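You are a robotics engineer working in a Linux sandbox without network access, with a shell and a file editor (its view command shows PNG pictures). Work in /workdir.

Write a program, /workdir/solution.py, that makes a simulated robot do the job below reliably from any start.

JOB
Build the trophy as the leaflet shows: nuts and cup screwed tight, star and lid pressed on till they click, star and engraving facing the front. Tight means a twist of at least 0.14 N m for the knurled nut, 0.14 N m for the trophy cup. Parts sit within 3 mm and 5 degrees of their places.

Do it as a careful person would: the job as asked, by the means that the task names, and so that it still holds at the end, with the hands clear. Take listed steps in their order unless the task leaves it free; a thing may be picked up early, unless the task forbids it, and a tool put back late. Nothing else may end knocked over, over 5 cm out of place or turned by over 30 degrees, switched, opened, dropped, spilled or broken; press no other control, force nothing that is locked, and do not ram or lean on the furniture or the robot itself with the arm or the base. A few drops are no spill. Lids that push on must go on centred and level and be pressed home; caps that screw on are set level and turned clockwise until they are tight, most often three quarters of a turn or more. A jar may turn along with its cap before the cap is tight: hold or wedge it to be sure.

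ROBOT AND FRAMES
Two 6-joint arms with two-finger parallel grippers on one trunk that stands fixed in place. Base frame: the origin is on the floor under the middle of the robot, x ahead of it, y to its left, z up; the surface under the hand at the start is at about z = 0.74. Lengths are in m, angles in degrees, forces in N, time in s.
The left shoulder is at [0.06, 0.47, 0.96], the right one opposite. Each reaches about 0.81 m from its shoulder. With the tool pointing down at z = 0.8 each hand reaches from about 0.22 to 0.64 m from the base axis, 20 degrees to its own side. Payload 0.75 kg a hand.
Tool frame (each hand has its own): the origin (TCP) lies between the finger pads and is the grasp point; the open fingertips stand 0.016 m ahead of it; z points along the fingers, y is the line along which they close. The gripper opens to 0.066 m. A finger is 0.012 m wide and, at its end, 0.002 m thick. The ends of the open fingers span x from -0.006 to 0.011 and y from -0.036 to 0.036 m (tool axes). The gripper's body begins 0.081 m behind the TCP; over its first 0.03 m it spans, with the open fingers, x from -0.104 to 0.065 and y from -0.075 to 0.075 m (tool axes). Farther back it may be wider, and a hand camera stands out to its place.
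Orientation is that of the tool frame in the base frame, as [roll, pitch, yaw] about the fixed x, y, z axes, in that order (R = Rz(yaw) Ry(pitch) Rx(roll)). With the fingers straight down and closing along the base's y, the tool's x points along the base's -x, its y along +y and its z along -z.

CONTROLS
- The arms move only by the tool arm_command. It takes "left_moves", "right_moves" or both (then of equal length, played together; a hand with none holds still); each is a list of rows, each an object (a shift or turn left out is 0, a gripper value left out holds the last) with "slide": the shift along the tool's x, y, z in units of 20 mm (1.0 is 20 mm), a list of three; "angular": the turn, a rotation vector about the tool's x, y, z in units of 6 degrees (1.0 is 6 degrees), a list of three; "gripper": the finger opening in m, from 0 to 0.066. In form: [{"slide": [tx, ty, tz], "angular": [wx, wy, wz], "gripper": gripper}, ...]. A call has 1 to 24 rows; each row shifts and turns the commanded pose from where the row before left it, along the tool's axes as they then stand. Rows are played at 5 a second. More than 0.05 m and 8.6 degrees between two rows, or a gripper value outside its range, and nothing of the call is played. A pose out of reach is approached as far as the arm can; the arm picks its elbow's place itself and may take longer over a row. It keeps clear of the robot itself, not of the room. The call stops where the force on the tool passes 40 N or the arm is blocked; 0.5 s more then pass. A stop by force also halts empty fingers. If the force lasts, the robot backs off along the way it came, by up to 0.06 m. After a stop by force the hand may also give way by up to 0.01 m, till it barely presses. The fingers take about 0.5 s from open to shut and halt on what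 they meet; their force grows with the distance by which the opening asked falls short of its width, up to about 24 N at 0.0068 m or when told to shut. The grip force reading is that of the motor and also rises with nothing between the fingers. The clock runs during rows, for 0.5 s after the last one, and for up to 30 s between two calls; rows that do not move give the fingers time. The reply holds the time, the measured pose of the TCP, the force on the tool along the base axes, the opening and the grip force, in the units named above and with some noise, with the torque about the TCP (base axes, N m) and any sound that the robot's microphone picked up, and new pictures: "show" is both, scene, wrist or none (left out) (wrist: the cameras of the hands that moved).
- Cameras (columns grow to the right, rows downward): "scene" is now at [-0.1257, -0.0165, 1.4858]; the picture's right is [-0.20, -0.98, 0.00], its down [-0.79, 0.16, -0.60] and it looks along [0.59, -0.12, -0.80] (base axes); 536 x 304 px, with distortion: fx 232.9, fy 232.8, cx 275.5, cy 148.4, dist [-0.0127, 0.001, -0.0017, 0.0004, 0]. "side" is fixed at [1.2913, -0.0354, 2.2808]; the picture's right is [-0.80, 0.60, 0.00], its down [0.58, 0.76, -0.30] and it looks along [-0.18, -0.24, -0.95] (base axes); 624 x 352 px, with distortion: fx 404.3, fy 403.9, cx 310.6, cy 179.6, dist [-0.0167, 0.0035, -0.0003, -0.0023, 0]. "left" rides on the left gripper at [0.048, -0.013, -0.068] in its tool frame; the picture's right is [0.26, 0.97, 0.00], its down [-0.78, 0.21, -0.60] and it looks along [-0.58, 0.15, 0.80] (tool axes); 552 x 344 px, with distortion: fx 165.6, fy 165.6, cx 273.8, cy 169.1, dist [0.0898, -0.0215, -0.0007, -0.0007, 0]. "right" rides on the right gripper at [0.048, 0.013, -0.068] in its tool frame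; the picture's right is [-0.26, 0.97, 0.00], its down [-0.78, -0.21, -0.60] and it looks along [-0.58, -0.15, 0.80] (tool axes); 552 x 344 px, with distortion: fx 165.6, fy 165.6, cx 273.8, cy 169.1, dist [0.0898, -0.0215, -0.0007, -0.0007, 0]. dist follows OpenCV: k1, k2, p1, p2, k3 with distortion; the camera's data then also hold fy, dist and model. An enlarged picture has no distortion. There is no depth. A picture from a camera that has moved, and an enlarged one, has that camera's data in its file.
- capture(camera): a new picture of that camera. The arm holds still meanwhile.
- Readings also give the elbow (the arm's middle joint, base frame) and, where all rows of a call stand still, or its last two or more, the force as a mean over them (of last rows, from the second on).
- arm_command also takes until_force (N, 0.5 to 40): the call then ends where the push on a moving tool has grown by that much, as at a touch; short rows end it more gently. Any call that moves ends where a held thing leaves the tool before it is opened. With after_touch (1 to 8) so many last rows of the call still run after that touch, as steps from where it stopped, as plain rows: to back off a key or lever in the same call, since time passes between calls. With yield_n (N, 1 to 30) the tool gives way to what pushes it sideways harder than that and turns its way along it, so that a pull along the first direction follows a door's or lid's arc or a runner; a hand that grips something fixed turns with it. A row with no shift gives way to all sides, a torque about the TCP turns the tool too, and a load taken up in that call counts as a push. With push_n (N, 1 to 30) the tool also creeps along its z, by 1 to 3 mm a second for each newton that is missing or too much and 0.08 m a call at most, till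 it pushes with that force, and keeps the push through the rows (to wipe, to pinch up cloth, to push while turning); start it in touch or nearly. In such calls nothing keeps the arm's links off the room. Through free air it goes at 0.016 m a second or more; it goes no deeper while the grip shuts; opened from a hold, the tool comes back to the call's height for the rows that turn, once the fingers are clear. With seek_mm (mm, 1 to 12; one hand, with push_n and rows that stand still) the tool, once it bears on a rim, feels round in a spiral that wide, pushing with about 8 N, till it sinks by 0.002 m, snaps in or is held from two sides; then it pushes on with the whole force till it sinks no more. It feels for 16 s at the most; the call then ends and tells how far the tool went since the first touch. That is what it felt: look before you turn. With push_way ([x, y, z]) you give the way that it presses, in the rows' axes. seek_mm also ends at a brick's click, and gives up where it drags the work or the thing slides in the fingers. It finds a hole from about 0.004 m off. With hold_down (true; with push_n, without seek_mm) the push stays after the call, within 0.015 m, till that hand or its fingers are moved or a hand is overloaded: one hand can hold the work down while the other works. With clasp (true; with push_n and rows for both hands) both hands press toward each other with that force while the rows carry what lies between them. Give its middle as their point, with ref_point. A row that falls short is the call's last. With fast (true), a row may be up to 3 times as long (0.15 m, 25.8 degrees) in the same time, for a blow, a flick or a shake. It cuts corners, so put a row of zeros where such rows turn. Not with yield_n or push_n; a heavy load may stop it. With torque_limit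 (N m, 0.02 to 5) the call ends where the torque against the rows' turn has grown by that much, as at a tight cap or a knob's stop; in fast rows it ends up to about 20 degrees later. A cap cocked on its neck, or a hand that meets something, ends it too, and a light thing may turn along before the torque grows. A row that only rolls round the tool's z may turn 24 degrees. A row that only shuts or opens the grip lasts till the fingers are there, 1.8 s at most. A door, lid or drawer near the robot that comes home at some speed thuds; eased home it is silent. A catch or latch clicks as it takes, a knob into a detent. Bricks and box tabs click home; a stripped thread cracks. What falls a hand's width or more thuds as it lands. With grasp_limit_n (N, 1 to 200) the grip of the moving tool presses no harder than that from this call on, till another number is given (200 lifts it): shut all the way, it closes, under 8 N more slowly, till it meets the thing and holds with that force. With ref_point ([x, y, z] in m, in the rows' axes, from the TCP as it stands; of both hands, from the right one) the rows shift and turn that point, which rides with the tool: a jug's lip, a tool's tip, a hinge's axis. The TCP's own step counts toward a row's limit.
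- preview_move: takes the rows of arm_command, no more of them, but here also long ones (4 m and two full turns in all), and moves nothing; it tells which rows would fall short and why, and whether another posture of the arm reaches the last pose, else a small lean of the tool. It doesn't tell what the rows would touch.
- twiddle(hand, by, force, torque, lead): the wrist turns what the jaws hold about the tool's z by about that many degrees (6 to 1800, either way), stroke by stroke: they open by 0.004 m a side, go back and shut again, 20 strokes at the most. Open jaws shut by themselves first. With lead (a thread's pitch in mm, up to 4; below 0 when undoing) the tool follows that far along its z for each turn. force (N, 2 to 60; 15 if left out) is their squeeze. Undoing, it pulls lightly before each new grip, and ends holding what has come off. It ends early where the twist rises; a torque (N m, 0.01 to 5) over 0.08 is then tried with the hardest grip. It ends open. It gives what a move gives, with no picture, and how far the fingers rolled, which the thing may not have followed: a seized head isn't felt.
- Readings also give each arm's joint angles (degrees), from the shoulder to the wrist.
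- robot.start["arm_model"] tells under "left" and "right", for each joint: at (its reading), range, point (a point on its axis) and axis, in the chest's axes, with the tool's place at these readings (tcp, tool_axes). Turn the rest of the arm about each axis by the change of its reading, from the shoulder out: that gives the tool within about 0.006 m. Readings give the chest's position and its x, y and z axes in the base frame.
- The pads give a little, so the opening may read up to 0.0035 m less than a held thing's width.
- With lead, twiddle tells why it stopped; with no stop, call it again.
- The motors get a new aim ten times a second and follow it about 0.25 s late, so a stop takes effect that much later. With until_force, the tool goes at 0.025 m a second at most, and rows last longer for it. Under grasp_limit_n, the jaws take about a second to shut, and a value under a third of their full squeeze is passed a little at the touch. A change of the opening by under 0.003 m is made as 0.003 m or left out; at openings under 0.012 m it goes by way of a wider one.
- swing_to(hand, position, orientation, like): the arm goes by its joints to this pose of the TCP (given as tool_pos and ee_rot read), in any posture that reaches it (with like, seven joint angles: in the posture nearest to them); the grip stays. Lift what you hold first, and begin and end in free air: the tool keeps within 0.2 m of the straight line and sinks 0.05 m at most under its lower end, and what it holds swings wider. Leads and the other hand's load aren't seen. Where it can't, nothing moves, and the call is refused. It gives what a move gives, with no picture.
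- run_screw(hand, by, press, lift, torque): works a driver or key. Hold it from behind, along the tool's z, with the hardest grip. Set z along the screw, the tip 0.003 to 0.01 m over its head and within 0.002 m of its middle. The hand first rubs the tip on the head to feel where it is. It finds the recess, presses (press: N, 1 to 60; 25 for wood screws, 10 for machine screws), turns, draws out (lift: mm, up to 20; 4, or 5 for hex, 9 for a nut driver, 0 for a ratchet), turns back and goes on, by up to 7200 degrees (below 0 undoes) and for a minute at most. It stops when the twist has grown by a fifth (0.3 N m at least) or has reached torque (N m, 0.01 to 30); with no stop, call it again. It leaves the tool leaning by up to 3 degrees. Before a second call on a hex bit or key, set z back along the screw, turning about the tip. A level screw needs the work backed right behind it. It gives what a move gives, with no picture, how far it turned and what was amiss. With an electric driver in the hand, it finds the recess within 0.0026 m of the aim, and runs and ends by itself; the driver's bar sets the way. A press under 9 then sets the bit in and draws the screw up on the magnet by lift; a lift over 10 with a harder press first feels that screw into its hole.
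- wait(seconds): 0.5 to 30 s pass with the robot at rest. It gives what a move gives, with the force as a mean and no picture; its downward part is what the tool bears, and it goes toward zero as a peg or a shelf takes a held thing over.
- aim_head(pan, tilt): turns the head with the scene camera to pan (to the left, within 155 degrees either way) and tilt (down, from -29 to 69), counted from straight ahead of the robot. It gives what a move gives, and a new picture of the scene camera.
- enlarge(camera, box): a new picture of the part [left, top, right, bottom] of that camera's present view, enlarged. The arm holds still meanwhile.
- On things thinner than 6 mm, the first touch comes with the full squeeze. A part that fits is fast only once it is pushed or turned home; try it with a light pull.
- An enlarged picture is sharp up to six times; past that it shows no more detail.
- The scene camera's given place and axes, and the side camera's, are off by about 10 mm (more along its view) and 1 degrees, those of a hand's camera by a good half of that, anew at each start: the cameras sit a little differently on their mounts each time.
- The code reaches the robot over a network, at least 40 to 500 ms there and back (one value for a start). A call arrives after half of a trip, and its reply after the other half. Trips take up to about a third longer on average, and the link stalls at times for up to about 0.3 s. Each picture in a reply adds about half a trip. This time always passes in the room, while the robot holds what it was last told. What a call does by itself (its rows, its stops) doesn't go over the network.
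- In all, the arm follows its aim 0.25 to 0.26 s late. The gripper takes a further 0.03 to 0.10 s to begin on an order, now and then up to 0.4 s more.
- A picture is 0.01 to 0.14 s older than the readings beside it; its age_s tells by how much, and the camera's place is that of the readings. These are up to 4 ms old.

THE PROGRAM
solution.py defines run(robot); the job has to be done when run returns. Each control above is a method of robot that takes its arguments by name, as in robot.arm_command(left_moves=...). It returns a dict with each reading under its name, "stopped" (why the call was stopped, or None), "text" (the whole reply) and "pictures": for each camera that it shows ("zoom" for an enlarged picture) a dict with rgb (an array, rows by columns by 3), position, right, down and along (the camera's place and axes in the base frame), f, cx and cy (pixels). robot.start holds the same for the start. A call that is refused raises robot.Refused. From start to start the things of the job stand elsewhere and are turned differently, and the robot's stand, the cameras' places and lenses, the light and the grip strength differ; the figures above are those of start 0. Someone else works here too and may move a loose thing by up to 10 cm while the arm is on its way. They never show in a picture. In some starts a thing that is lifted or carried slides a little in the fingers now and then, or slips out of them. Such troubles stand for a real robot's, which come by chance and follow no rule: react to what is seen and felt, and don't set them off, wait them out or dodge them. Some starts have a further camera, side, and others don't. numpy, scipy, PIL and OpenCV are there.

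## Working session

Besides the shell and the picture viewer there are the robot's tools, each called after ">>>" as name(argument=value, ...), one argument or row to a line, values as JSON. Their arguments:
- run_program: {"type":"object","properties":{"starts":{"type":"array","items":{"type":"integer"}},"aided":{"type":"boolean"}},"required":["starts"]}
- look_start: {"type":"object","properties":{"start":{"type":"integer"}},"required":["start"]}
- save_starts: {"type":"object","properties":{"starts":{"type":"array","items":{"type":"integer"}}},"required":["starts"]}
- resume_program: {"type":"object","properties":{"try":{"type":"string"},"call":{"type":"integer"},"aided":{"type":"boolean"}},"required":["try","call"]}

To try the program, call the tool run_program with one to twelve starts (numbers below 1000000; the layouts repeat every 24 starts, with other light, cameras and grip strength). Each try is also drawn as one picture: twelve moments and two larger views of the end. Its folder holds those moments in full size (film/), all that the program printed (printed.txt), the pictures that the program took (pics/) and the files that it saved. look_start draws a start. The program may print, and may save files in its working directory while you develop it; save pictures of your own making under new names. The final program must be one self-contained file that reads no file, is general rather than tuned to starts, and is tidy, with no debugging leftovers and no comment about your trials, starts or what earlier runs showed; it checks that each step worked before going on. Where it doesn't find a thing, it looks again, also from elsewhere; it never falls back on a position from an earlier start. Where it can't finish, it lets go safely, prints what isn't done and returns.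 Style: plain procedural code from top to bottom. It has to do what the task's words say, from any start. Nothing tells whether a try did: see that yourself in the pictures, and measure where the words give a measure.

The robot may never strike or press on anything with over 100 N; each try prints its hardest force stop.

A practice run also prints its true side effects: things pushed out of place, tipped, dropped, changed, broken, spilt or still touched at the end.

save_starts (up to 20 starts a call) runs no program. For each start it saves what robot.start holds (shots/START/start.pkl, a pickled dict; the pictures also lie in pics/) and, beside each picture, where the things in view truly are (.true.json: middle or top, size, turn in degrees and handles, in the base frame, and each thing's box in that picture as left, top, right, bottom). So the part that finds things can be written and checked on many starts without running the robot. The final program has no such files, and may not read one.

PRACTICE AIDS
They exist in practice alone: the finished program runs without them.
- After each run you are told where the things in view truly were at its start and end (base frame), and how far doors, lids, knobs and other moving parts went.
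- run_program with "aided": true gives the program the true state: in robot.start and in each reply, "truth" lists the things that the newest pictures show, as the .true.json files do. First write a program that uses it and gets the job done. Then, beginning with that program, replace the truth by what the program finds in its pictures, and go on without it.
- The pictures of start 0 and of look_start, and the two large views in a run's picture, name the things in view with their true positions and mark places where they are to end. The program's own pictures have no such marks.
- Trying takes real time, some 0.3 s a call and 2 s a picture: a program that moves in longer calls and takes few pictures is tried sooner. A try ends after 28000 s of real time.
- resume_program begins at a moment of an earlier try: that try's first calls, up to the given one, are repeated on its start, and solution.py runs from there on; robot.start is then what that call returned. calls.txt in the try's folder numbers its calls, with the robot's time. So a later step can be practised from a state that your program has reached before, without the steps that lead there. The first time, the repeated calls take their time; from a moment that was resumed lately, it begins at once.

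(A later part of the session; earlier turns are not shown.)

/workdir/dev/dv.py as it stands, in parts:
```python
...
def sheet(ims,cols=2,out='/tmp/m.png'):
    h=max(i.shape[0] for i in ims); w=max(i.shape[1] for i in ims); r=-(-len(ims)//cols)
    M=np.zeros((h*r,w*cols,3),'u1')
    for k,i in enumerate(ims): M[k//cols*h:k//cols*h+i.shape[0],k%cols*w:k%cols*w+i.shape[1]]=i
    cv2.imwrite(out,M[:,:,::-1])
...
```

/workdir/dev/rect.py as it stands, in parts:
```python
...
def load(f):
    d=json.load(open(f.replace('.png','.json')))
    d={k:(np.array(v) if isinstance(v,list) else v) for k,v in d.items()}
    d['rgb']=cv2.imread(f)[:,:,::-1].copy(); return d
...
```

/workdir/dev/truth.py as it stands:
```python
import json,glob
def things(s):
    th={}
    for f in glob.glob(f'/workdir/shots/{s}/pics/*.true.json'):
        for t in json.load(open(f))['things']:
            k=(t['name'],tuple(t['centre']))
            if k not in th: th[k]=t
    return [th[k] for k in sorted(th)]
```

View /workdir/start0/pics/000_scene.png

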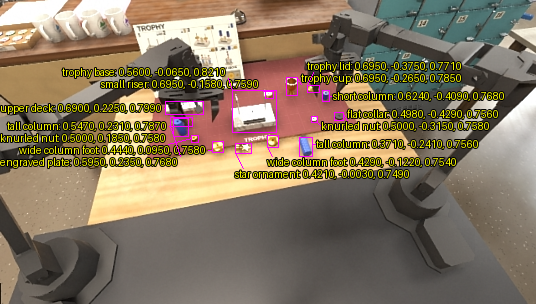

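```bash
cd /workdir; cat dev/t_find.py; cat dev/e6.py; cat dev/e7.py; cat dev/m10.py; ls pics start0/pics
```

```text
from dv import *
from truth import things
ALL=['star','foot','foot','tall column','tall column','plate','deck','nut','nut','riser','short column','collar','cup','lid']
def survey(s):
    D=pickle.load(open(sorted(glob.glob(f'runs/*_start{s}/log.pkl'),key=lambda f:('010_' in f or '012_' in f))[-1],'rb')); P=D['scene']
    mat=find_mat(make_view(P[0])); v=corrected(make_view(stitched(P[2:])),inverse(mat))
    f=register(v,[],[],spread([.006,.006,.012],1*DEG),np.array([-.15,0,0]),3000); v2=corrected(v,f['correction'])
    stand=pose(np.r_[(v2['T']-v['T'])[:2,3],0])@inverse(mat)
    leaf=find_leaflet(v2); known=[(leaf,np.eye(4))] if leaf else []
    found=find_parts(v2,['base']+ALL,known)
    return v2,stand,f,leaf,found,D
if __name__=='__main__':
  ims=[]; S=[int(a) for a in sys.argv[1:]] or (0,1,3,4,5,6,7,8,10,11,12,13)
  for s in S:
    t=time.time(); v,stand,f,leaf,found,D=survey(s); t=time.time()-t
    th=[x for x in things(s) if x['name'] in NAMES]; pl=[x for x in th if 'plate' in x['name']][0]['centre']; m=np.array([pl[0]+.11,pl[1]-.3,.752])
    print(s,'t %.1f'%t,'reg',f['share'].round(2),'stand err',(apply(stand,m)*1000).round(),rotvec(stand[:3,:3])[2].round(3),'leaf',(leaf['corners'].min(0)*1000).round(),(leaf['corners'].max(0)*1000).round(),len(found))
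    o=[]
    for x in th:
        n=NAMES[x['name']]; c=[(np.linalg.norm(apply(g['T'],SOLIDS[n]['middle'])-(x['centre']-m)),i) for i,g in enumerate(found) if g['name']==n]
        if not c: o.append('MISSING '+n); continue
        d,i=min(c); g=found[i]; dt=tilt_of(g['T'])/DEG-x['tilt']
        if d>.003 or abs(dt)>5 or g['share']<.6 or g['fill']<.65: o.append('%s d%.1f tilt %d/%d sh%.2f fi%.2f'%(n,d*1000,tilt_of(g['T'])/DEG,x['tilt'],g['share'],g['fill']))
    print('    ','; '.join(o))
    bodies=[(SOLIDS[g['name']],g['T']) for g in found]
    ims.append(draw(v,[(visible_edges(v,S_,T,bodies),T,(0,255,0)) for S_,T in bodies],1.3)[40:560,100:1600])
    pickle.dump((stand,leaf,found,D['start']),open(f'/tmp/found{s}.pkl','wb'))
  sheet(ims[:4],1)
import pickle, time
def lean_pose(P,az,th):
    return pose(P,spin(2,az*DEG)@spin(1,-th*DEG)@np.diag([-1.,1,-1]))
def run(robot):
    t0=time.time()
    S={'r':robot.start}; arms={h:arm_geometry(robot.start,h) for h in SIDE}; cmd={h:read_tool(robot.start,h) for h in SIDE}
    out={'start':{k:v for k,v in robot.start.items() if k!='pictures'},'moves':[],'scene':[]}
    def play(P):
        rows={h:[] for h in P}; n=max(len(p) for p in P.values())
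        for h in P:
            for T in [cmd[h]]*(n-len(P[h]))+P[h]:
                d=inverse(cmd[h])@T; cmd[h]=T
                rows[h].append({'slide':list(d[:3,3]/0.02),'angular':list(rotvec(d[:3,:3])/DEG/6)})
        for i in range(0,n,24):
            S['r']=robot.arm_command(**{h+'_moves':rows[h][i:i+24] for h in P})
            if S['r']['stopped']: print(S['r']['stopped'])
        return {k:v for k,v in S['r'].items() if k not in('pictures','text')}
    def line(h,T):
        a=solve_joints(arms[h],cmd[h])[0]; b=solve_joints(arms[h],T)[0]
        for n in range(1,200):
            P=[forward(arms[h],a+(b-a)*i/n)[0] for i in range(n+1)]
            D=np.array([difference(x,y) for x,y in zip(P[1:],P)])
            if np.linalg.norm(D[:,:3],axis=1).max()<0.045 and np.linalg.norm(D[:,3:],axis=1).max()<8.3*DEG: return P[1:]
    play({h:line(h,lean_pose([0.28,s*0.52,1.05],0,0)) for h,s in SIDE.items()})
    pic=robot.aim_head(pan=0,tilt=48)['pictures']['scene']; v=make_view(pic); out['scene'].append(pic)
    px=np.argwhere(v['red'])[:,::-1]; P=on_plane(v,px,MAT_Z); m=np.zeros(v['red'].shape,'u1'); ok=(P[:,0]>.3)&(P[:,0]<1.05)&(abs(P[:,1])<.7)
    m[px[ok,1],px[ok,0]]=1; n,lab,st,_=cv2.connectedComponentsWithStats(cv2.morphologyEx(m,cv2.MORPH_OPEN,np.ones((3,3))))
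    P=on_plane(v,np.argwhere(lab==1+st[1:,4].argmax())[:,::-1],MAT_Z); lo,hi=np.percentile(P,[0.5,99.5],axis=0)
    b=np.array([lo[0]+.265-.145,(lo[1]+hi[1])/2]); print('base',b.round(3),(hi-lo).round(3))
    def zoom(p,f):
        c=project(v,p); half=v['size']/2*v['f']/f
        return robot.enlarge(camera='scene',box=[int(x) for x in np.r_[c-half,c+half]])['pictures']['zoom']
    out['scene'].append(zoom([b[0],b[1],.76],400))
    for x in (b[0]-0.14,b[0]+0.09):
        for y in (-0.33,0,0.33): out['scene'].append(zoom([x,b[1]+y,0.76],1000))
    t1=time.time(); rng=np.random.default_rng(int(pic['f']*10))
    if int(pic['f']*10)%3==0:
      for i in range(9):
        T={}
        for h,s in SIDE.items():
            while 1:
                P=np.array([rng.uniform(.3,.68),s*rng.uniform(.2,.5),rng.uniform(.9,.98)]); d=P[:2]-[.06,s*.47]
                if P[0]>.55 and s>0: continue
                T[h]=lean_pose(P,np.degrees(np.arctan2(d[1],d[0]))+rng.uniform(-40,40),rng.uniform(0,55)); q,sp=solve_joints(arms[h],T[h])
                if .01<sp<.15 and abs(q[5])<2 and abs(q[3])<1.8 and .25<q[4]<2 and P[1]*s-T[h][1,2]*s*.2>.15: break
        r=play({h:line(h,T[h]) for h in SIDE}); out['moves'].append(('far',dict(cmd),r))
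        r=play({h:[cmd[h]]*1 for h in SIDE}); out['moves'].append(('still',dict(cmd),r))
        q={h:solve_joints(arms[h],cmd[h])[0] for h in SIDE}
        for k in range(2):
            sg=rng.choice([-1,1],6) if k==0 else -sg
            for amp,n in ((1.5,2),(0.3,1)):
                P={}
                for h in SIDE:
                    P[h]=[forward(arms[h],q[h]+sg*amp*DEG*np.array([1,1,1.5,1.5,1.5,1.5])*(j+1)/n)[0] for j in range(n)]; q[h]=q[h]+sg*amp*DEG*np.array([1,1,1.5,1.5,1.5,1.5])
                r=play(P); out['moves'].append(('step%g'%amp,dict(cmd),r))
    print('clock',S['r']['clock'],'real',round(t1-t0),round(time.time()-t1))
    pickle.dump(out,open('log.pkl','wb'))
import pickle, time
np.set_printoptions(precision=2, suppress=True, linewidth=170)
def lean_pose(P,az,th):
    return pose(P,spin(2,az*DEG)@spin(1,-th*DEG)@np.diag([-1.,1,-1]))
def run(robot):
    S={'r':robot.start}; arms={h:arm_geometry(robot.start,h) for h in SIDE}; cmd={h:read_tool(robot.start,h) for h in SIDE}
    def play(h,P,**kw):
        rows=[]
        for T in P:
            d=inverse(cmd[h])@T; cmd[h]=T
            rows.append({'slide':list(d[:3,3]/0.02),'angular':list(rotvec(d[:3,:3])/DEG/6)})
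        for i in range(0,len(rows),24):
            S['r']=robot.arm_command(**{h+'_moves':rows[i:i+24]},**kw)
            if S['r']['stopped']: print(S['r']['stopped'])
        return S['r']
    def line(h,T):
        a=solve_joints(arms[h],cmd[h])[0]; b=solve_joints(arms[h],T)[0]
        for n in range(1,200):
            P=[forward(arms[h],a+(b-a)*i/n)[0] for i in range(n+1)]
            D=np.array([difference(x,y) for x,y in zip(P[1:],P)])
            if np.linalg.norm(D[:,:3],axis=1).max()<0.045 and np.linalg.norm(D[:,3:],axis=1).max()<8.3*DEG: return P[1:]
    def show(tag,r):
        print(tag.ljust(6),r['clock'],'lag',(solve_joints(arms[h],cmd[h])[0]-read_joints(arms[h],r))/DEG,'d',difference(read_tool(r,h),cmd[h])[:3]*1000,r[h+'_ft_force'],r[h+'_ft_torque'])
    h='right'; T=lean_pose([0.575,-0.12,0.95],35,35)
    show('move',play(h,line(h,T)))
    for i in range(5): show('wait',robot.wait(seconds=0.5))
    for i in range(5): show('still',play(h,[T]))
    show('wait',robot.wait(seconds=5))
    for i in range(12): T=shifted(T,[0,0,-.001]); show('down',play(h,[T]))
    for i in range(22): T=shifted(T,[0,0,.0015]); show('up',play(h,[T]))
    T=lean_pose([0.54,-0.19,0.93],30,0); play(h,line(h,T)); robot.arm_command(right_moves=[{'gripper':0.004}])
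    T=lean_pose([0.54,-0.18,0.795],30,0); show('side',play(h,line(h,T)+[T]))
    for i in range(18):
        T=shifted(T,[0,.003,0]); r=play(h,[T]); show('push',r)
        if r[h+'_ft_force'][1]<-25: break
    r=robot.capture(camera='scene'); print([t for t in r['truth'] if 'base' in t['name']])
    play(h,line(h,shifted(T,[0,-.04,0.0])))
from dv import *
from scipy.optimize import least_squares
from scipy.sparse import lil_matrix
# lines: tip inner edge, inner -x edge, outer +x edge, inner +x edge, tip end edge
def lines(w,p,s):
    xa,xb,t,ka,kb,ki,ko,kc,dw,kt=p; zt=16; y=w/2+dw
    A=np.array([xa,y,zt]); B=np.array([xb,y,zt]); Bo=np.array([xb,y+t,zt])
    L=[(A+[0,kt,0],B),(A+[0,kt,0],A+[-ka*36,ki*36,-36]),(Bo,Bo+[kb*36,ko*36,-36]),(B,B+[kb*36,kc*36,-36])]
    return np.array(L)*[1,s,1]*MM
def rows_for(w,p,eye,fixed=None):
    rows=[]; vis=[]
        L=lines(w,p,s); n=np.cross(L[0,1]-L[0,0],L[1,1]-L[1,0]); n*=-s*np.sign(n[1])
        front=n@(eye-L[0,0])>0 if fixed is None else fixed[i]; vis.append(front)
        for (a,b),m in zip(L[[0,1,2] if front else [3,2]],(8,22,22) if front else (22,22)):
            P=a+(b-a)*np.linspace(.08,.92,m)[:,None]; rows.append(np.c_[P,np.tile(unit(b-a),(m,1)),np.zeros(m)])
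    return np.vstack(rows),vis
p=np.array([-2,9,1.2,0.33,0.2,0.075,0.45,0.075,0,0])
G=[]
for s in range(20):
    st=pickle.load(open(f'shots/{s}/start.pkl','rb'))
    for h in ('left','right'): G.append([(make_view(st['pictures'][h]),tool_of(st,h),st[h+'_grip_width']*1000)])
for run in ('008_start2','008_start9'):
    D=pickle.load(open(f'runs/{run}/log.pkl','rb'))
    for h in ('left','right'):
        G.append([(make_view(z),tool_of(r,h),r[h+'_grip_width']*1000) for hh,r,pic,z in D['views'] if hh==h][:4])
D=pickle.load(open('runs/009_start11/log.pkl','rb'))
for h in ('left','right'):
    G.append([(make_view(z),tool_of(r,h),r[h+'_grip_width']*1000) for hh,r,pic,z in D['fing']+D['views'][::4] if hh==h])
for g in G:
    for i,(v,T,w) in enumerate(g): v=corrected(v,inverse(T)); v['w']=w; g[i]=v
X=[np.zeros(6) for g in G]; cam=lambda g:g[0]['T'][:3,3]
def rows_of(v,T):
    r=rows_for(v['w'],p,apply(inverse(T),v['T'][:3,3]))[0]; return r[inside(v,project(v,apply(T,r[:,:3])))]
for it in range(4):
    obs=[];sh=[]
    for k,g in enumerate(G):
        f=search_pose(g,rows_of,np.eye(4),spread(.0045,.5*DEG),cam(g),3000,6); sh.append(f['share'])
        X[k]=np.r_[apply(f['T'],cam(g))-cam(g),rotvec(f['T'][:3,:3])]
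        for v in g:
            rows,vis=rows_for(v['w'],p,apply(inverse(f['T']),cam(g))); n,pl,wt=find_edges(v,rows,f['T'],6 if it<2 else 3)
            px=project(v,apply(f['T'],rows[:,:3])); m=pl-(px*n).sum(1)[:,None]; j=(wt/(1+(m/3)**2)).argmax(1); a=np.arange(len(j))
            obs.append((k,v,tuple(vis),n,pl[a,j],wt[a,j]*inside(v,px)))
    NP=len(p)
    def res(x):
        out=[]; Ts=[nudged(np.eye(4),x[NP+6*k:NP+6+6*k],cam(G[k])) for k in range(len(G))]
        R={key:rows_for(key[0],x[:NP],None,key[1])[0] for key in set((o[1]['w'],o[2]) for o in obs)}
        for k,v,vis,n,pl,wt in obs:
            m=(pl-(project(v,apply(Ts[k],R[(v['w'],vis)][:,:3]))*n).sum(1)); out.append(wt*m/np.sqrt(1+abs(m))*.7)
        return np.concatenate(out+[(x[NP:].reshape(-1,6)/([.004]*3+[.5*DEG]*3)).ravel()])
    x0=np.r_[p,np.concatenate(X)]; N=len(res(x0)); S=lil_matrix((N,len(x0)),dtype=int); S[:,:NP]=1; r0=0
    for o in obs: S[r0:r0+len(o[3]),NP+6*o[0]:NP+6+6*o[0]]=1; r0+=len(o[3])
    for j in range(6*len(G)): S[r0+j,NP+j]=1
    r=least_squares(res,x0,jac_sparsity=S,x_scale=np.r_[[1,1,1,.03,.03,.03,.03,.03,1,1],([.001]*3+[.003]*3)*len(G)],max_nfev=25); p=r.x[:NP]; XX=r.x[NP:].reshape(-1,6)
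    print(np.round(p,3).tolist(),np.median(sh).round(2),np.min(sh).round(2),'mean',XX.mean(0)*1000,'sd',XX.std(0)*1000)
ims=[]
for k,i in ((44,0),(44,3),(45,0),(45,2),(40,0),(43,0)):
    v=G[k][i]; v=dict(v,rgb=(255*(v['rgb']/255.)**.5).astype('u1')); T=nudged(np.eye(4),XX[k],cam(G[k]))
    ims.append(draw(v,[(rows_of(v,T),T,(0,255,0))],1.5))
sheet(ims)
print((XX*1000).round(1)[-6:]); print(np.round(sh,2)); print(np.sort(np.linalg.norm(XX[:,:3],axis=1)*1000))
pics:

start0/pics:
000_left.json
000_left.png
000_right.json
000_right.png
000_scene.json
000_scene.png
000_side.json
000_side.png
```

```bash
cd /workdir; cat dev/m6.py; cat dev/m12.py dev/m13.py dev/m14.py; python3 -c "
import sys; sys.path.insert(0,'dev')
from truth import *
for t in things(0): print(t)
" | cut -c1-420
```

```text
from dv import *
res=pickle.load(open('/tmp/kin.pkl','rb'))
def basis(arm,T,q):
    _,pts,ax=forward(arm,q); p=T[:3,3]
    J=np.r_[np.cross(ax,p-pts).T,ax.T]
    # gravity torque (N m), rough masses
    el,wr=pts[2],pts[3]; ms=[(0.8,(pts[1]+el)/2,2),(0.9,(el+wr)/2,3),(1.0,wr+0.09*T[:3,2],6)]
    tau=np.array([sum(m*9.8*np.cross(c-pts[j],-UP)@ax[j] for m,c,n in ms if j<n) for j in range(6)])
    R=T[:3,:3]; Z=np.zeros((3,3))
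    B={'off':(J,[2*DEG]*6),'tool':(np.block([[R,Z],[Z,R]]),[.001]*3+[.6*DEG]*3),
       'grav':((J*tau)[:,[1,2,4]],[.2*DEG,.4*DEG,1*DEG]),
       'base':(np.array([np.r_[e,0,0,0] for e in np.eye(3)]+[np.r_[np.cross(e,p-arm['shoulder']),e] for e in np.eye(3)]).T,[.01]*3+[.3*DEG]*3),
       'len':(np.array([np.r_[unit(el-pts[1]),0,0,0],np.r_[unit(wr-el),0,0,0]]).T,[.002]*2),
       'gain':(J*(q-np.array([0,.4,1.4,0,.9,0])),[.01]*6)}
    return B
for use in (['off'],['off','tool'],['off','tool','base'],['off','tool','grav'],['off','tool','base','grav'],['off','tool','base','grav','len','gain']):
    print(use)
    for key,(arm,out) in res.items():
        A=[];y=[]
        for r,T,TT,f in out:
            q=solve_joints(arm,T)[0]; B=basis(arm,T,q)
            A.append(np.hstack([B[k][0]*B[k][1] for k in use])); y.append(difference(TT,T))
        A=np.array(A);y=np.array(y); w=1/np.array([.0004]*3+[.15*DEG]*3); loo=[]
        for i in range(len(y)):
            m=np.arange(len(y))!=i; a=(A[m]*w[:,None]).reshape(-1,A.shape[2]); b=(y[m]*w).ravel()
            x=np.linalg.solve(a.T@a+np.eye(a.shape[1]),a.T@b); loo.append(y[i]-A[i]@x)
        loo=np.array(loo)*np.r_[[1000]*3,[1/DEG]*3]
        print('  ',key,'rms',np.sqrt((loo**2).mean(0)),'max',abs(loo).max(0).round(1), x.round(1) if len(use)==4 else '')
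from dv import *
D=pickle.load(open('runs/010_start5/log.pkl','rb'))
for h in SIDE:
    arm=arm_geometry(D['start'],h); L=[];TAU=[];G=[]
    for kind,cmd,r in D['moves']:
        qc=solve_joints(arm,cmd[h])[0]; q=read_joints(arm,r); T,pts,ax=forward(arm,q)
        J=np.r_[np.cross(ax,T[:3,3]-pts).T,ax.T]; TAU.append(J.T@np.r_[r[h+'_ft_force'],r[h+'_ft_torque']]); L.append((qc-q)/DEG)
    L=np.array(L);TAU=np.array(TAU)
    for j in range(6):
        A=np.c_[TAU[:,j],np.ones(len(L))]; x=np.linalg.lstsq(A,L[:,j],rcond=None)[0]; x2=np.polyfit(L[:,j],TAU[:,j],1)
        print(h,j,'deg/Nm',x.round(3),'inv',round(1/x2[0],3),'rms',(A@x-L[:,j]).std().round(3),'lag sd',L[:,j].std().round(2),'tau range',TAU[:,j].min().round(2),TAU[:,j].max().round(2))
from dv import *
ims=[]
for s in (10,6,1):
    D=pickle.load(open(f'runs/010_start{s}/log.pkl','rb')); P=D['scene']
    ims+=[P[k]['rgb'] for k in (7,6,5,4,3,2)]
sheet(ims,3)
from dv import *
from truth import things
def stitched(pictures):
    first=pictures[0]; axes=lambda p:np.array([p['right'],p['down'],p['along']])
    K=lambda p:np.array([[p['f'],0,p['cx']],[0,p['f'],p['cy']],[0,0,1]])
    maps=[K(first)@axes(first)@np.linalg.inv(K(p)@axes(p)) for p in pictures]
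    h,w=first['rgb'].shape[:2]
    c=np.vstack([cv2.perspectiveTransform(np.array([[[0,0],[w,0],[w,h],[0,h]]],float),H)[0] for H in maps]); lo=c.min(0); size=(c.max(0)-lo).astype(int)
    wt=np.outer(np.minimum(np.arange(h),np.arange(h)[::-1]).clip(0,30),np.minimum(np.arange(w),np.arange(w)[::-1]).clip(0,30)).astype('f4')
    tot=0
    for p,H in zip(pictures,maps):
        tot=tot+cv2.warpPerspective(np.dstack([p['rgb']*wt[...,None],wt]).astype('f4'),np.array([[1,0,-lo[0]],[0,1,-lo[1]],[0,0,1]])@H,tuple(size))
    return dict(first,rgb=(tot[...,:3]/np.maximum(tot[...,3:],1e-3)).clip(0,255).astype('u1'),cx=first['cx']-lo[0],cy=first['cy']-lo[1])
ims=[];L=[]
for s in (0,1,3,4,5,6,7,8,10,11,12,13):
    D=pickle.load(open(f'runs/010_start{s}/log.pkl','rb')); P=D['scene']; v=make_view(stitched(P[2:]))
    if s==0: print([(p['f'],p['cx'],p['cy'],p['along']) for p in P[1:4]],v['size'])
    th=things(s); pl=[t for t in th if 'plate' in t['name']][0]['centre']; b=np.array([pl[0]-.035,pl[1]-.3]); mat=pose([b[0]+.145,b[1],MAT_Z])
    bodies=[(SOLIDS['base'],pose([*b,MAT_Z]))]
    f=register([v],mat,bodies,bodies,spread(.012,1*DEG),np.r_[b,MAT_Z],4000); v=corrected(v,f['correction'])
    C=cv2.GaussianBlur(v['colour'],(0,0),1)
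    def col(p,r=3):
        x,y=project(v,p).astype(int); return np.median(C[y-r:y+r+1,x-r:x+r+1].reshape(-1,3),0)
    m=col([b[0]+.17,b[1]-.08,MAT_Z],10); o={'wood':col([b[0]-.2,b[1]+.4,.74],15),'wood2':col([b[0]+.1,b[1]-.5,.74],15),'marble':col([b[0],b[1]-.02,.782],10)}
    for t in th:
        n=NAMES.get(t['name'])
        if n in('collar','short column','plate','cup','foot'): o[n]=col(np.array(t['centre'])+[0,.01*(n=='collar'),0],4 if n=='collar' else 8)
    print(s,f['share'].round(2),'mat',m,' '.join('%s %s'%(k[:6],(o[k]-m).round(2)) for k in sorted(o)))
    c=project(v,[b[0]+.26,b[1]+.15,.80]).astype(int); L.append(cv2.resize(v['rgb'][max(c[1]-50,0):c[1]+50,c[0]-70:c[0]+70],None,fx=2,fy=2))
    if s in(0,7): ims.append(v['rgb'])
sheet(ims,1); sheet(L,6,'/tmp/a.png')
{'name': 'engraved plate', 'centre': [0.595, 0.235, 0.768], 'size': [0.08, 0.004, 0.032], 'yaw': -90.0, 'tilt': 0, 'foot_top_z': [0.752, 0.784], 'box': [493, 244, 513, 262]}
{'name': 'flat collar', 'centre': [0.498, -0.429, 0.756], 'size': [0.038, 0.036, 0.008], 'yaw': -110.0, 'tilt': 0, 'foot_top_z': [0.752, 0.76], 'box': [400, 108, 410, 118]}
{'name': 'knurled nut', 'centre': [0.5, -0.315, 0.758], 'size': [0.024, 0.023, 0.013], 'yaw': -90.0, 'tilt': 0, 'foot_top_z': [0.752, 0.765], 'box': [420, 129, 426, 136]}
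{'name': 'knurled nut', 'centre': [0.5, 0.185, 0.758], 'size': [0.024, 0.023, 0.013], 'yaw': -90.0, 'tilt': 0, 'foot_top_z': [0.752, 0.765], 'box': [506, 224, 514, 231]}
{'name': 'short column', 'centre': [0.624, -0.409, 0.768], 'size': [0.026, 0.025, 0.032], 'yaw': -72.0, 'tilt': 0, 'foot_top_z': [0.752, 0.784], 'box': [382, 127, 389, 136]}
{'name': 'small riser', 'centre': [0.695, -0.158, 0.759], 'size': [0.036, 0.034, 0.014], 'yaw': 49.0, 'tilt': 0, 'foot_top_z': [0.752, 0.766], 'box': [407, 185, 417, 194]}
{'name': 'star ornament', 'centre': [0.421, -0.003, 0.749], 'size': [0.04, 0.025, 0.061], 'yaw': -7.0, 'tilt': 100, 'foot_top_z': [0.731, 0.767], 'box': [483, 174, 497, 187]}
{'name': 'tall column', 'centre': [0.371, -0.241, 0.756], 'size': [0.034, 0.032, 0.07], 'yaw': -91.0, 'tilt': 90, 'foot_top_z': [0.735, 0.777], 'box': [448, 121, 467, 137]}
{'name': 'tall column', 'centre': [0.547, 0.231, 0.787], 'size': [0.034, 0.032, 0.07], 'yaw': -118.0, 'tilt': 0, 'foot_top_z': [0.752, 0.822], 'box': [504, 237, 523, 250]}
{'name': 'trophy base', 'centre': [0.56, -0.065, 0.821], 'size': [0.17, 0.11, 0.137], 'yaw': -90.0, 'tilt': 0, 'foot_top_z': [0.752, 0.889], 'box': [429, 161, 480, 212]}
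{'name': 'trophy cup', 'centre': [0.695, -0.265, 0.785], 'size': [0.054, 0.054, 0.066], 'yaw': -90.0, 'tilt': 0, 'foot_top_z': [0.752, 0.818], 'box': [390, 156, 405, 173]}
{'name': 'trophy lid', 'centre': [0.695, -0.375, 0.771], 'size': [0.056, 0.055, 0.039], 'yaw': -90.0, 'tilt': 0, 'foot_top_z': [0.752, 0.791], 'box': [370, 142, 384, 155]}
{'name': 'upper deck', 'centre': [0.69, 0.225, 0.799], 'size': [0.156, 0.052, 0.078], 'yaw': -90.0, 'tilt': 0, 'foot_top_z': [0.76, 0.838], 'box': [462, 245, 503, 288]}
{'name': 'wide column foot', 'centre': [0.429, -0.122, 0.754], 'size': [0.046, 0.044, 0.012], 'yaw': 104.0, 'tilt': 21, 'foot_top_z': [0.739, 0.769], 'box': [462, 153, 472, 164]}
{'name': 'wide column foot', 'centre': [0.444, 0.095, 0.758], 'size': [0.046, 0.044, 0.012], 'yaw': 33.0, 'tilt': 0, 'foot_top_z': [0.752, 0.764], 'box': [497, 195, 509, 208]}
```

```bash
cd /workdir; python3 dev/t_find.py 0 13 2>&1 | tail -8; cp /tmp/m.png /tmp/a.png; python3 - <<'E'
import sys; sys.path.insert(0,'dev')
from dv import *
D=pickle.load(open('runs/009_start11/log.pkl','rb'))
print(D.keys(), len(D['views']), len(D['fing']))
ims=[]
for hh,r,pic,z in D['views'][:12:4]: ims+= [pic['rgb'], z['rgb']]; print(hh, r[hh+'_tool_pos'], r[hh+'_ee_rot'], z['f'], z['rgb'].shape)
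sheet(ims,2)
E
```

```text
0 t 9.5 reg 0.65 stand err [-10.  -6.   0.] -0.008 leaf [81.  4. -0.] [264. 435. 280.] 15
     nut d1.2 tilt 0/0 sh0.75 fi0.60; star d0.3 tilt 98/100 sh0.90 fi0.64; foot d2.6 tilt 29/21 sh0.89 fi0.91
13 t 8.4 reg 0.67 stand err [-10.   8.   0.] 0.001 leaf [81.  5. -0.] [264. 440. 280.] 15
     plate d5.4 tilt 0/0 sh0.59 fi0.89; tall column d25.4 tilt 97/0 sh0.56 fi1.00
dict_keys(['start', 'views', 'fing', 'dith']) 24 8Traceback (most recent call last):
  File "<stdin>", line 6, in <module>
TypeError: 'NoneType' object is not subscriptable
```

View /tmp/a.png

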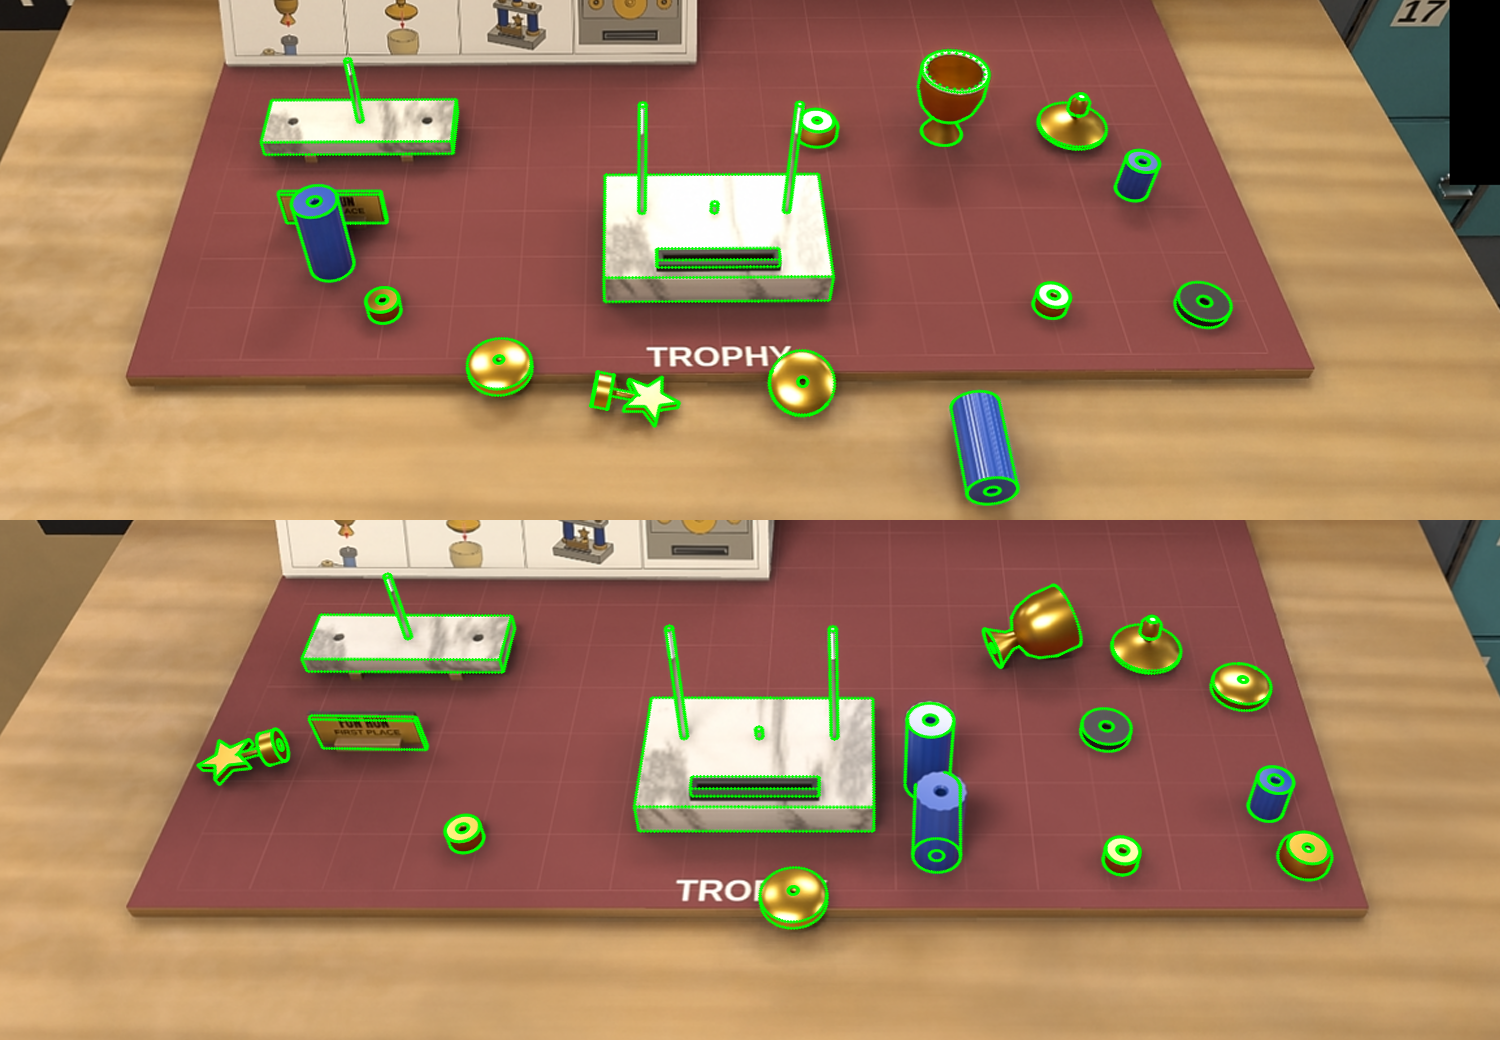

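View /tmp/m.png

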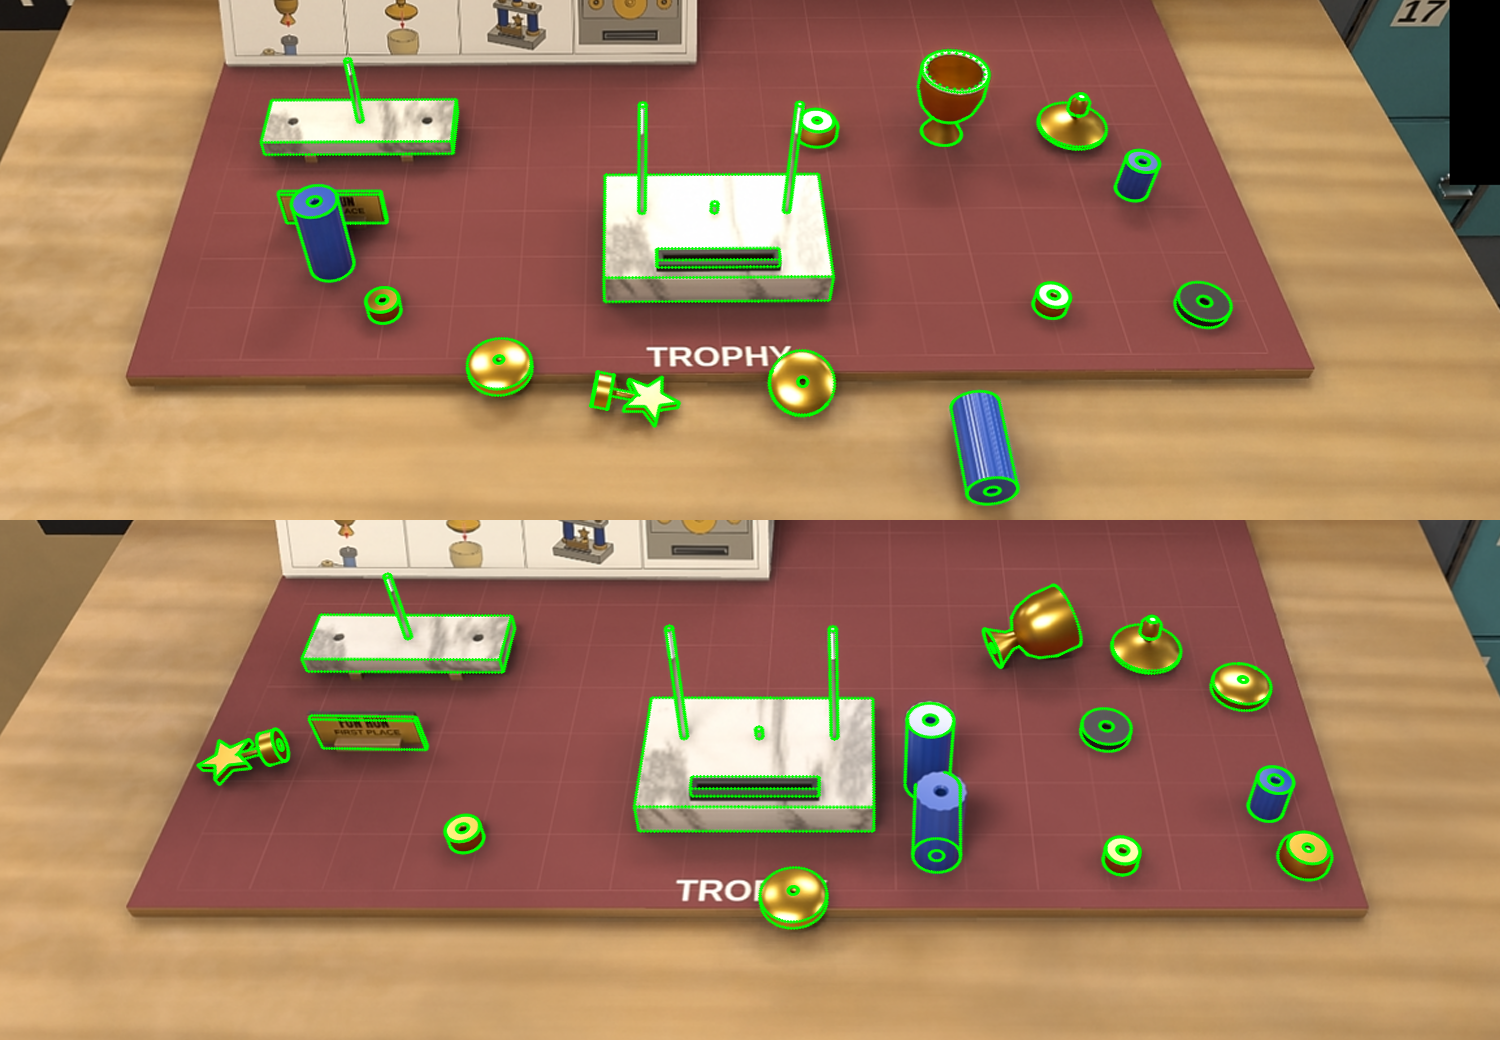

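```bash
cd /workdir; python3 dev/m12.py; cat runs/011_start0/printed.txt | cut -c1-200 | tail -32; python3 -c "
import sys; sys.path.insert(0,'dev')
from truth import *
for s in range(20):
    th=things(s); b=[t for t in th if 'base' in t['name']][0]['centre']
    print(s,b[:2],' '.join('%s(%.2f,%.2f%s)'%(t['name'].split()[-1][:3] if 'star' not in t['name'] else 'STAR',t['centre'][0],t['centre'][1],(',t%d,y%d'%(t['tilt'],t['yaw']) if t['tilt']>3 else '')) for t in th if t['tilt']>3 or 'nut' in t['name']))
"
```

```text
left 0 deg/Nm [-0.17 -0.22] inv -1.194 rms 0.166 lag sd 0.18 tau range -1.04 1.16
left 1 deg/Nm [-0.12 -0.37] inv -2.281 rms 0.896 lag sd 0.92 tau range -2.59 3.23
left 2 deg/Nm [-0.11 -0.12] inv -0.167 rms 0.272 lag sd 0.48 tau range -4.86 5.23
left 3 deg/Nm [-0.82  0.87] inv -3.149 rms 0.299 lag sd 0.35 tau range -0.61 0.54
left 4 deg/Nm [ 0.04 -0.1 ] inv 0.662 rms 0.331 lag sd 0.34 tau range -3.1 3.25
left 5 deg/Nm [-0.62 -0.41] inv -48.687 rms 0.295 lag sd 0.3 tau range -0.12 0.1
right 0 deg/Nm [-0.12  0.07] inv -1.391 rms 0.147 lag sd 0.15 tau range -0.9 0.75
right 1 deg/Nm [-0.05 -0.56] inv -2.912 rms 0.955 lag sd 0.96 tau range -3.63 4.4
right 2 deg/Nm [-0.1  -0.01] inv -0.161 rms 0.348 lag sd 0.55 tau range -6.12 6.59
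right 3 deg/Nm [-0.22 -0.43] inv -10.157 rms 0.256 lag sd 0.26 tau range -0.34 0.35
right 4 deg/Nm [-0.01 -0.21] inv -1.286 rms 0.329 lag sd 0.33 tau range -4.49 4.86
right 5 deg/Nm [-3.47  0.18] inv -10.76 rms 0.244 lag sd 0.3 tau range -0.09 0.09
up     32.7 lag [ 0.03 -0.51  0.06  0.23 -0.53 -0.11] d [-0.9 -1.  -5.9] [-13.2, -8.6, -4.4] [0.17, -0.23, 0.01]
up     33.6 lag [ 0.03 -0.59 -0.11  0.22 -0.39 -0.1 ] d [-1.  -1.1 -7.3] [-13.2, -8.4, -3.9] [0.23, -0.27, 0.02]
up     34.5 lag [ 0.03 -0.66  0.01  0.22 -0.55 -0.1 ] d [-1.1 -1.4 -7.9] [-11.4, -7.7, -5.1] [0.24, -0.28, 0.0]
up     35.3 lag [ 0.03 -0.73  0.04  0.22 -0.51 -0.09] d [-0.9 -0.8 -7.9] [-8.4, -5.6, -3.4] [0.18, -0.23, -0.05]
up     36.1 lag [ 0.03 -0.79 -0.03  0.21 -0.47 -0.09] d [-1.2 -0.9 -9.2] [-8.8, -4.5, -3.9] [0.2, -0.28, 0.03]
up     36.9 lag [ 0.03 -0.86 -0.01  0.21 -0.52 -0.08] d [-1.  -1.1 -9.7] [-9.8, -7.7, -5.9] [0.21, -0.26, 0.0]
up     37.7 lag [ 0.03 -0.82 -0.09  0.2  -0.38 -0.08] d [ -1.   -1.1 -10.8] [-11.3, -8.0, -6.6] [0.24, -0.24, 0.03]
up     38.5 lag [-0.07 -0.89  0.13  0.2  -0.53 -0.07] d [ -0.8  -0.8 -10. ] [-10.0, -7.6, -4.6] [0.2, -0.26, 0.03]
up     39.3 lag [-0.07 -0.95 -0.06  0.2  -0.49 -0.07] d [ -1.2  -1.1 -11.6] [-7.6, -5.2, -4.9] [0.24, -0.26, 0.01]
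up     40.2 lag [ 0.03 -1.01  0.16  0.19 -0.54 -0.06] d [ -0.6  -0.7 -10.9] [-10.2, -7.0, -5.3] [0.21, -0.26, 0.0]
up     41.0 lag [-0.07 -1.07  0.07  0.19 -0.39 -0.06] d [ -0.7  -0.8 -12.2] [-7.0, -4.4, -5.7] [0.21, -0.23, -0.02]
up     41.8 lag [-0.07 -1.13  0.28  0.19 -0.54 -0.05] d [ -0.5  -0.5 -11.9] [-9.6, -6.3, -5.3] [0.21, -0.28, 0.02]
up     42.6 lag [-0.07 -1.19  0.39  0.18 -0.69 -0.05] d [ -0.4  -0.3 -11.5] [-9.7, -6.8, -6.1] [0.18, -0.26, -0.03]
up     43.4 lag [ 0.03 -1.24  0.3   0.18 -0.54 -0.04] d [ -0.4  -0.4 -12.7] [-6.6, -4.5, -4.5] [0.21, -0.25, -0.01]
up     44.3 lag [ 0.03 -1.3   0.2   0.18 -0.69 -0.04] d [ -0.8  -0.6 -13.8] [-8.2, -5.1, -6.9] [0.2, -0.24, -0.04]
up     45.1 lag [-0.07 -1.35  0.3   0.17 -0.74 -0.03] d [ -0.6  -0.5 -13.7] [-8.0, -6.8, -6.4] [0.23, -0.24, 0.01]
side   49.6 lag [-0.06 -0.15  1.61  0.2  -1.06  0.24] d [3.8 2.2 7.1] [5.5, 3.2, 4.9] [-0.12, 0.34, 0.01]
push   50.5 lag [ 0.01  0.05  0.82  0.2  -0.67  0.31] d [2.2 0.5 4.6] [-7.5, -4.9, 3.1] [0.04, 0.07, 0.05]
push   51.3 lag [ 0.07 -0.14  0.61  0.2  -0.47  0.37] d [ 1.6 -0.3  1.8] [-21.4, -12.9, 2.7] [0.24, -0.3, -0.03]
push   52.1 lag [ 0.02 -0.12  0.58  0.2  -0.36  0.32] d [ 1.5 -0.2  1.5] [-20.8, -13.9, 0.4] [0.2, -0.25, -0.01]
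push   52.9 lag [ 0.08 -0.08  0.62  0.2  -0.44  0.28] d [ 1.5 -0.3  2.1] [-21.3, -14.6, 0.9] [0.25, -0.26, -0.01]
push   53.7 lag [ 0.04 -0.14  0.54  0.2  -0.4   0.34] d [ 1.1 -0.4  1.1] [-21.1, -14.7, 1.3] [0.23, -0.26, 0.0]
push   54.5 lag [ 0.09 -0.08  0.44  0.2  -0.35  0.29] d [ 1.3 -0.6  1.6] [-22.8, -14.9, 0.8] [0.24, -0.27, 0.01]
push   55.4 lag [ 0.05 -0.11  0.5   0.2  -0.39  0.35] d [ 1.  -0.4  1.9] [-22.2, -15.6, 0.9] [0.25, -0.26, 0.02]
push   56.2 lag [-0.   -0.12  0.54  0.2  -0.42  0.3 ] d [ 1.2 -0.3  1.1] [-22.6, -15.0, 0.9] [0.25, -0.25, 0.03]
push   57.0 lag [ 0.15 -0.12  0.55  0.2  -0.43  0.35] d [ 1.3 -1.3  1.3] [-22.4, -15.9, 2.3] [0.23, -0.22, 0.03]
push   57.8 lag [ 0.4  -0.3   0.62  0.4  -0.72  0.4 ] d [ 2.4 -4.3  0.9] [-22.8, -18.0, 1.9] [0.14, -0.29, 0.03]
push   58.6 lag [ 0.64 -0.27  0.56  0.4  -0.89  0.54] d [ 3.3 -7.1  0.7] [-24.0, -20.8, 0.9] [0.23, -0.2, 0.06]
push   59.4 lag [ 0.89 -0.41  0.75  0.5  -1.34  0.59] d [ 4.1 -9.7  0.2] [-27.9, -23.2, 3.5] [0.2, -0.21, 0.03]
push   60.2 lag [ 1.13 -0.23  0.5   0.6  -1.27  0.63] d [  4.8 -12.5   0.1] [-28.2, -25.0, 3.5] [0.14, -0.19, 0.06]
push   61.1 lag [ 1.28 -0.33  0.4   0.7  -1.47  0.68] d [  5.7 -15.5  -0.3] [-29.3, -26.6, 4.6] [0.21, -0.16, 0.06]
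[{'name': 'trophy base', 'centre': [0.56, -0.065, 0.821], 'size': [0.17, 0.11, 0.137], 'yaw': -90.0, 'tilt': 0, 'foot_top_z': [0.752, 0.889]}]
0 [0.56, -0.065] nut(0.50,-0.32) nut(0.50,0.18) STAR(0.42,-0.00,t100,y-7) col(0.37,-0.24,t90,y-91) foo(0.43,-0.12,t21,y104)
1 [0.51, -0.115] nut(0.44,0.10) nut(0.45,-0.36) STAR(0.52,0.03,t100,y-18) cup(0.65,-0.35,t78,y-109)
2 [0.51, -0.015] nut(0.44,0.20) nut(0.45,-0.27) STAR(0.35,0.23,t100,y-128) cup(0.62,-0.24,t78,y-163)
3 [0.51, 0.085] nut(0.45,-0.17) nut(0.47,0.30) col(0.53,-0.37,t90,y-2) STAR(0.49,0.51,t90,y27)
4 [0.51, -0.065] nut(0.45,0.18) nut(0.47,-0.33) STAR(0.62,0.06,t100,y-95) cup(0.65,-0.27,t78,y115)
5 [0.51, 0.035] nut(0.45,-0.21) nut(0.45,0.24) STAR(0.56,0.24,t100,y-147)
6 [0.51, -0.015] col(0.38,-0.35,t31,y-95) nut(0.44,0.25) nut(0.45,-0.25) STAR(0.54,0.21,t100,y-139) foo(0.38,-0.08,t27,y-37)
7 [0.51, 0.085] nut(0.45,-0.17) nut(0.45,0.34) STAR(0.58,0.23,t100,y-64) cup(0.65,-0.13,t78,y-173)
8 [0.51, 0.035] nut(0.45,-0.20) nut(0.45,0.28) STAR(0.45,0.41,t100,y-91) cup(0.66,-0.18,t78,y48)
9 [0.56, 0.035] nut(0.50,-0.21) nut(0.50,0.28) STAR(0.41,0.07,t112,y-93)
10 [0.51, -0.015] nut(0.43,-0.28) nut(0.45,0.16) STAR(0.43,0.36,t100,y-66) col(0.34,-0.28,t90,y90)
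11 [0.51, -0.015] nut(0.43,-0.28) nut(0.45,0.23) STAR(0.64,0.12,t100,y171) cup(0.66,-0.23,t78,y-123)
12 [0.51, 0.085] nut(0.45,-0.17) nut(0.45,0.34) STAR(0.54,0.25,t100,y14) col(0.33,0.25,t90,y-99) cup(0.67,-0.15,t78,y-29)
13 [0.51, 0.085] nut(0.43,-0.18) nut(0.45,0.29) STAR(0.52,0.47,t100,y-166) cup(0.65,-0.13,t78,y112)
14 [0.51, 0.085] nut(0.45,-0.17) nut(0.46,0.28) STAR(0.51,0.45,t100,y85)
15 [0.51, 0.085] col(0.39,0.06,t39,y159) nut(0.45,-0.17) nut(0.46,0.32) STAR(0.42,0.44,t100,y101) foo(0.39,0.25,t30,y2)
16 [0.51, -0.065] col(0.39,-0.23,t33,y170) nut(0.45,0.18) nut(0.46,-0.33) STAR(0.46,0.13,t100,y-168) foo(0.39,0.24,t31,y91)
17 [0.51, 0.085] nut(0.45,-0.17) nut(0.45,0.29) STAR(0.38,0.38,t114,y-51) cup(0.65,-0.11,t78,y-19) foo(0.39,-0.14,t30,y-135)
18 [0.51, -0.015] nut(0.45,-0.27) nut(0.45,0.16) STAR(0.36,0.27,t109,y-87) col(0.33,-0.19,t90,y-89) cup(0.64,-0.21,t78,y-46)
19 [0.51, -0.015] nut(0.45,-0.27) nut(0.45,0.23) STAR(0.60,0.03,t100,y-161) cup(0.65,-0.20,t78,y178) foo(0.38,0.15,t27,y103)
```

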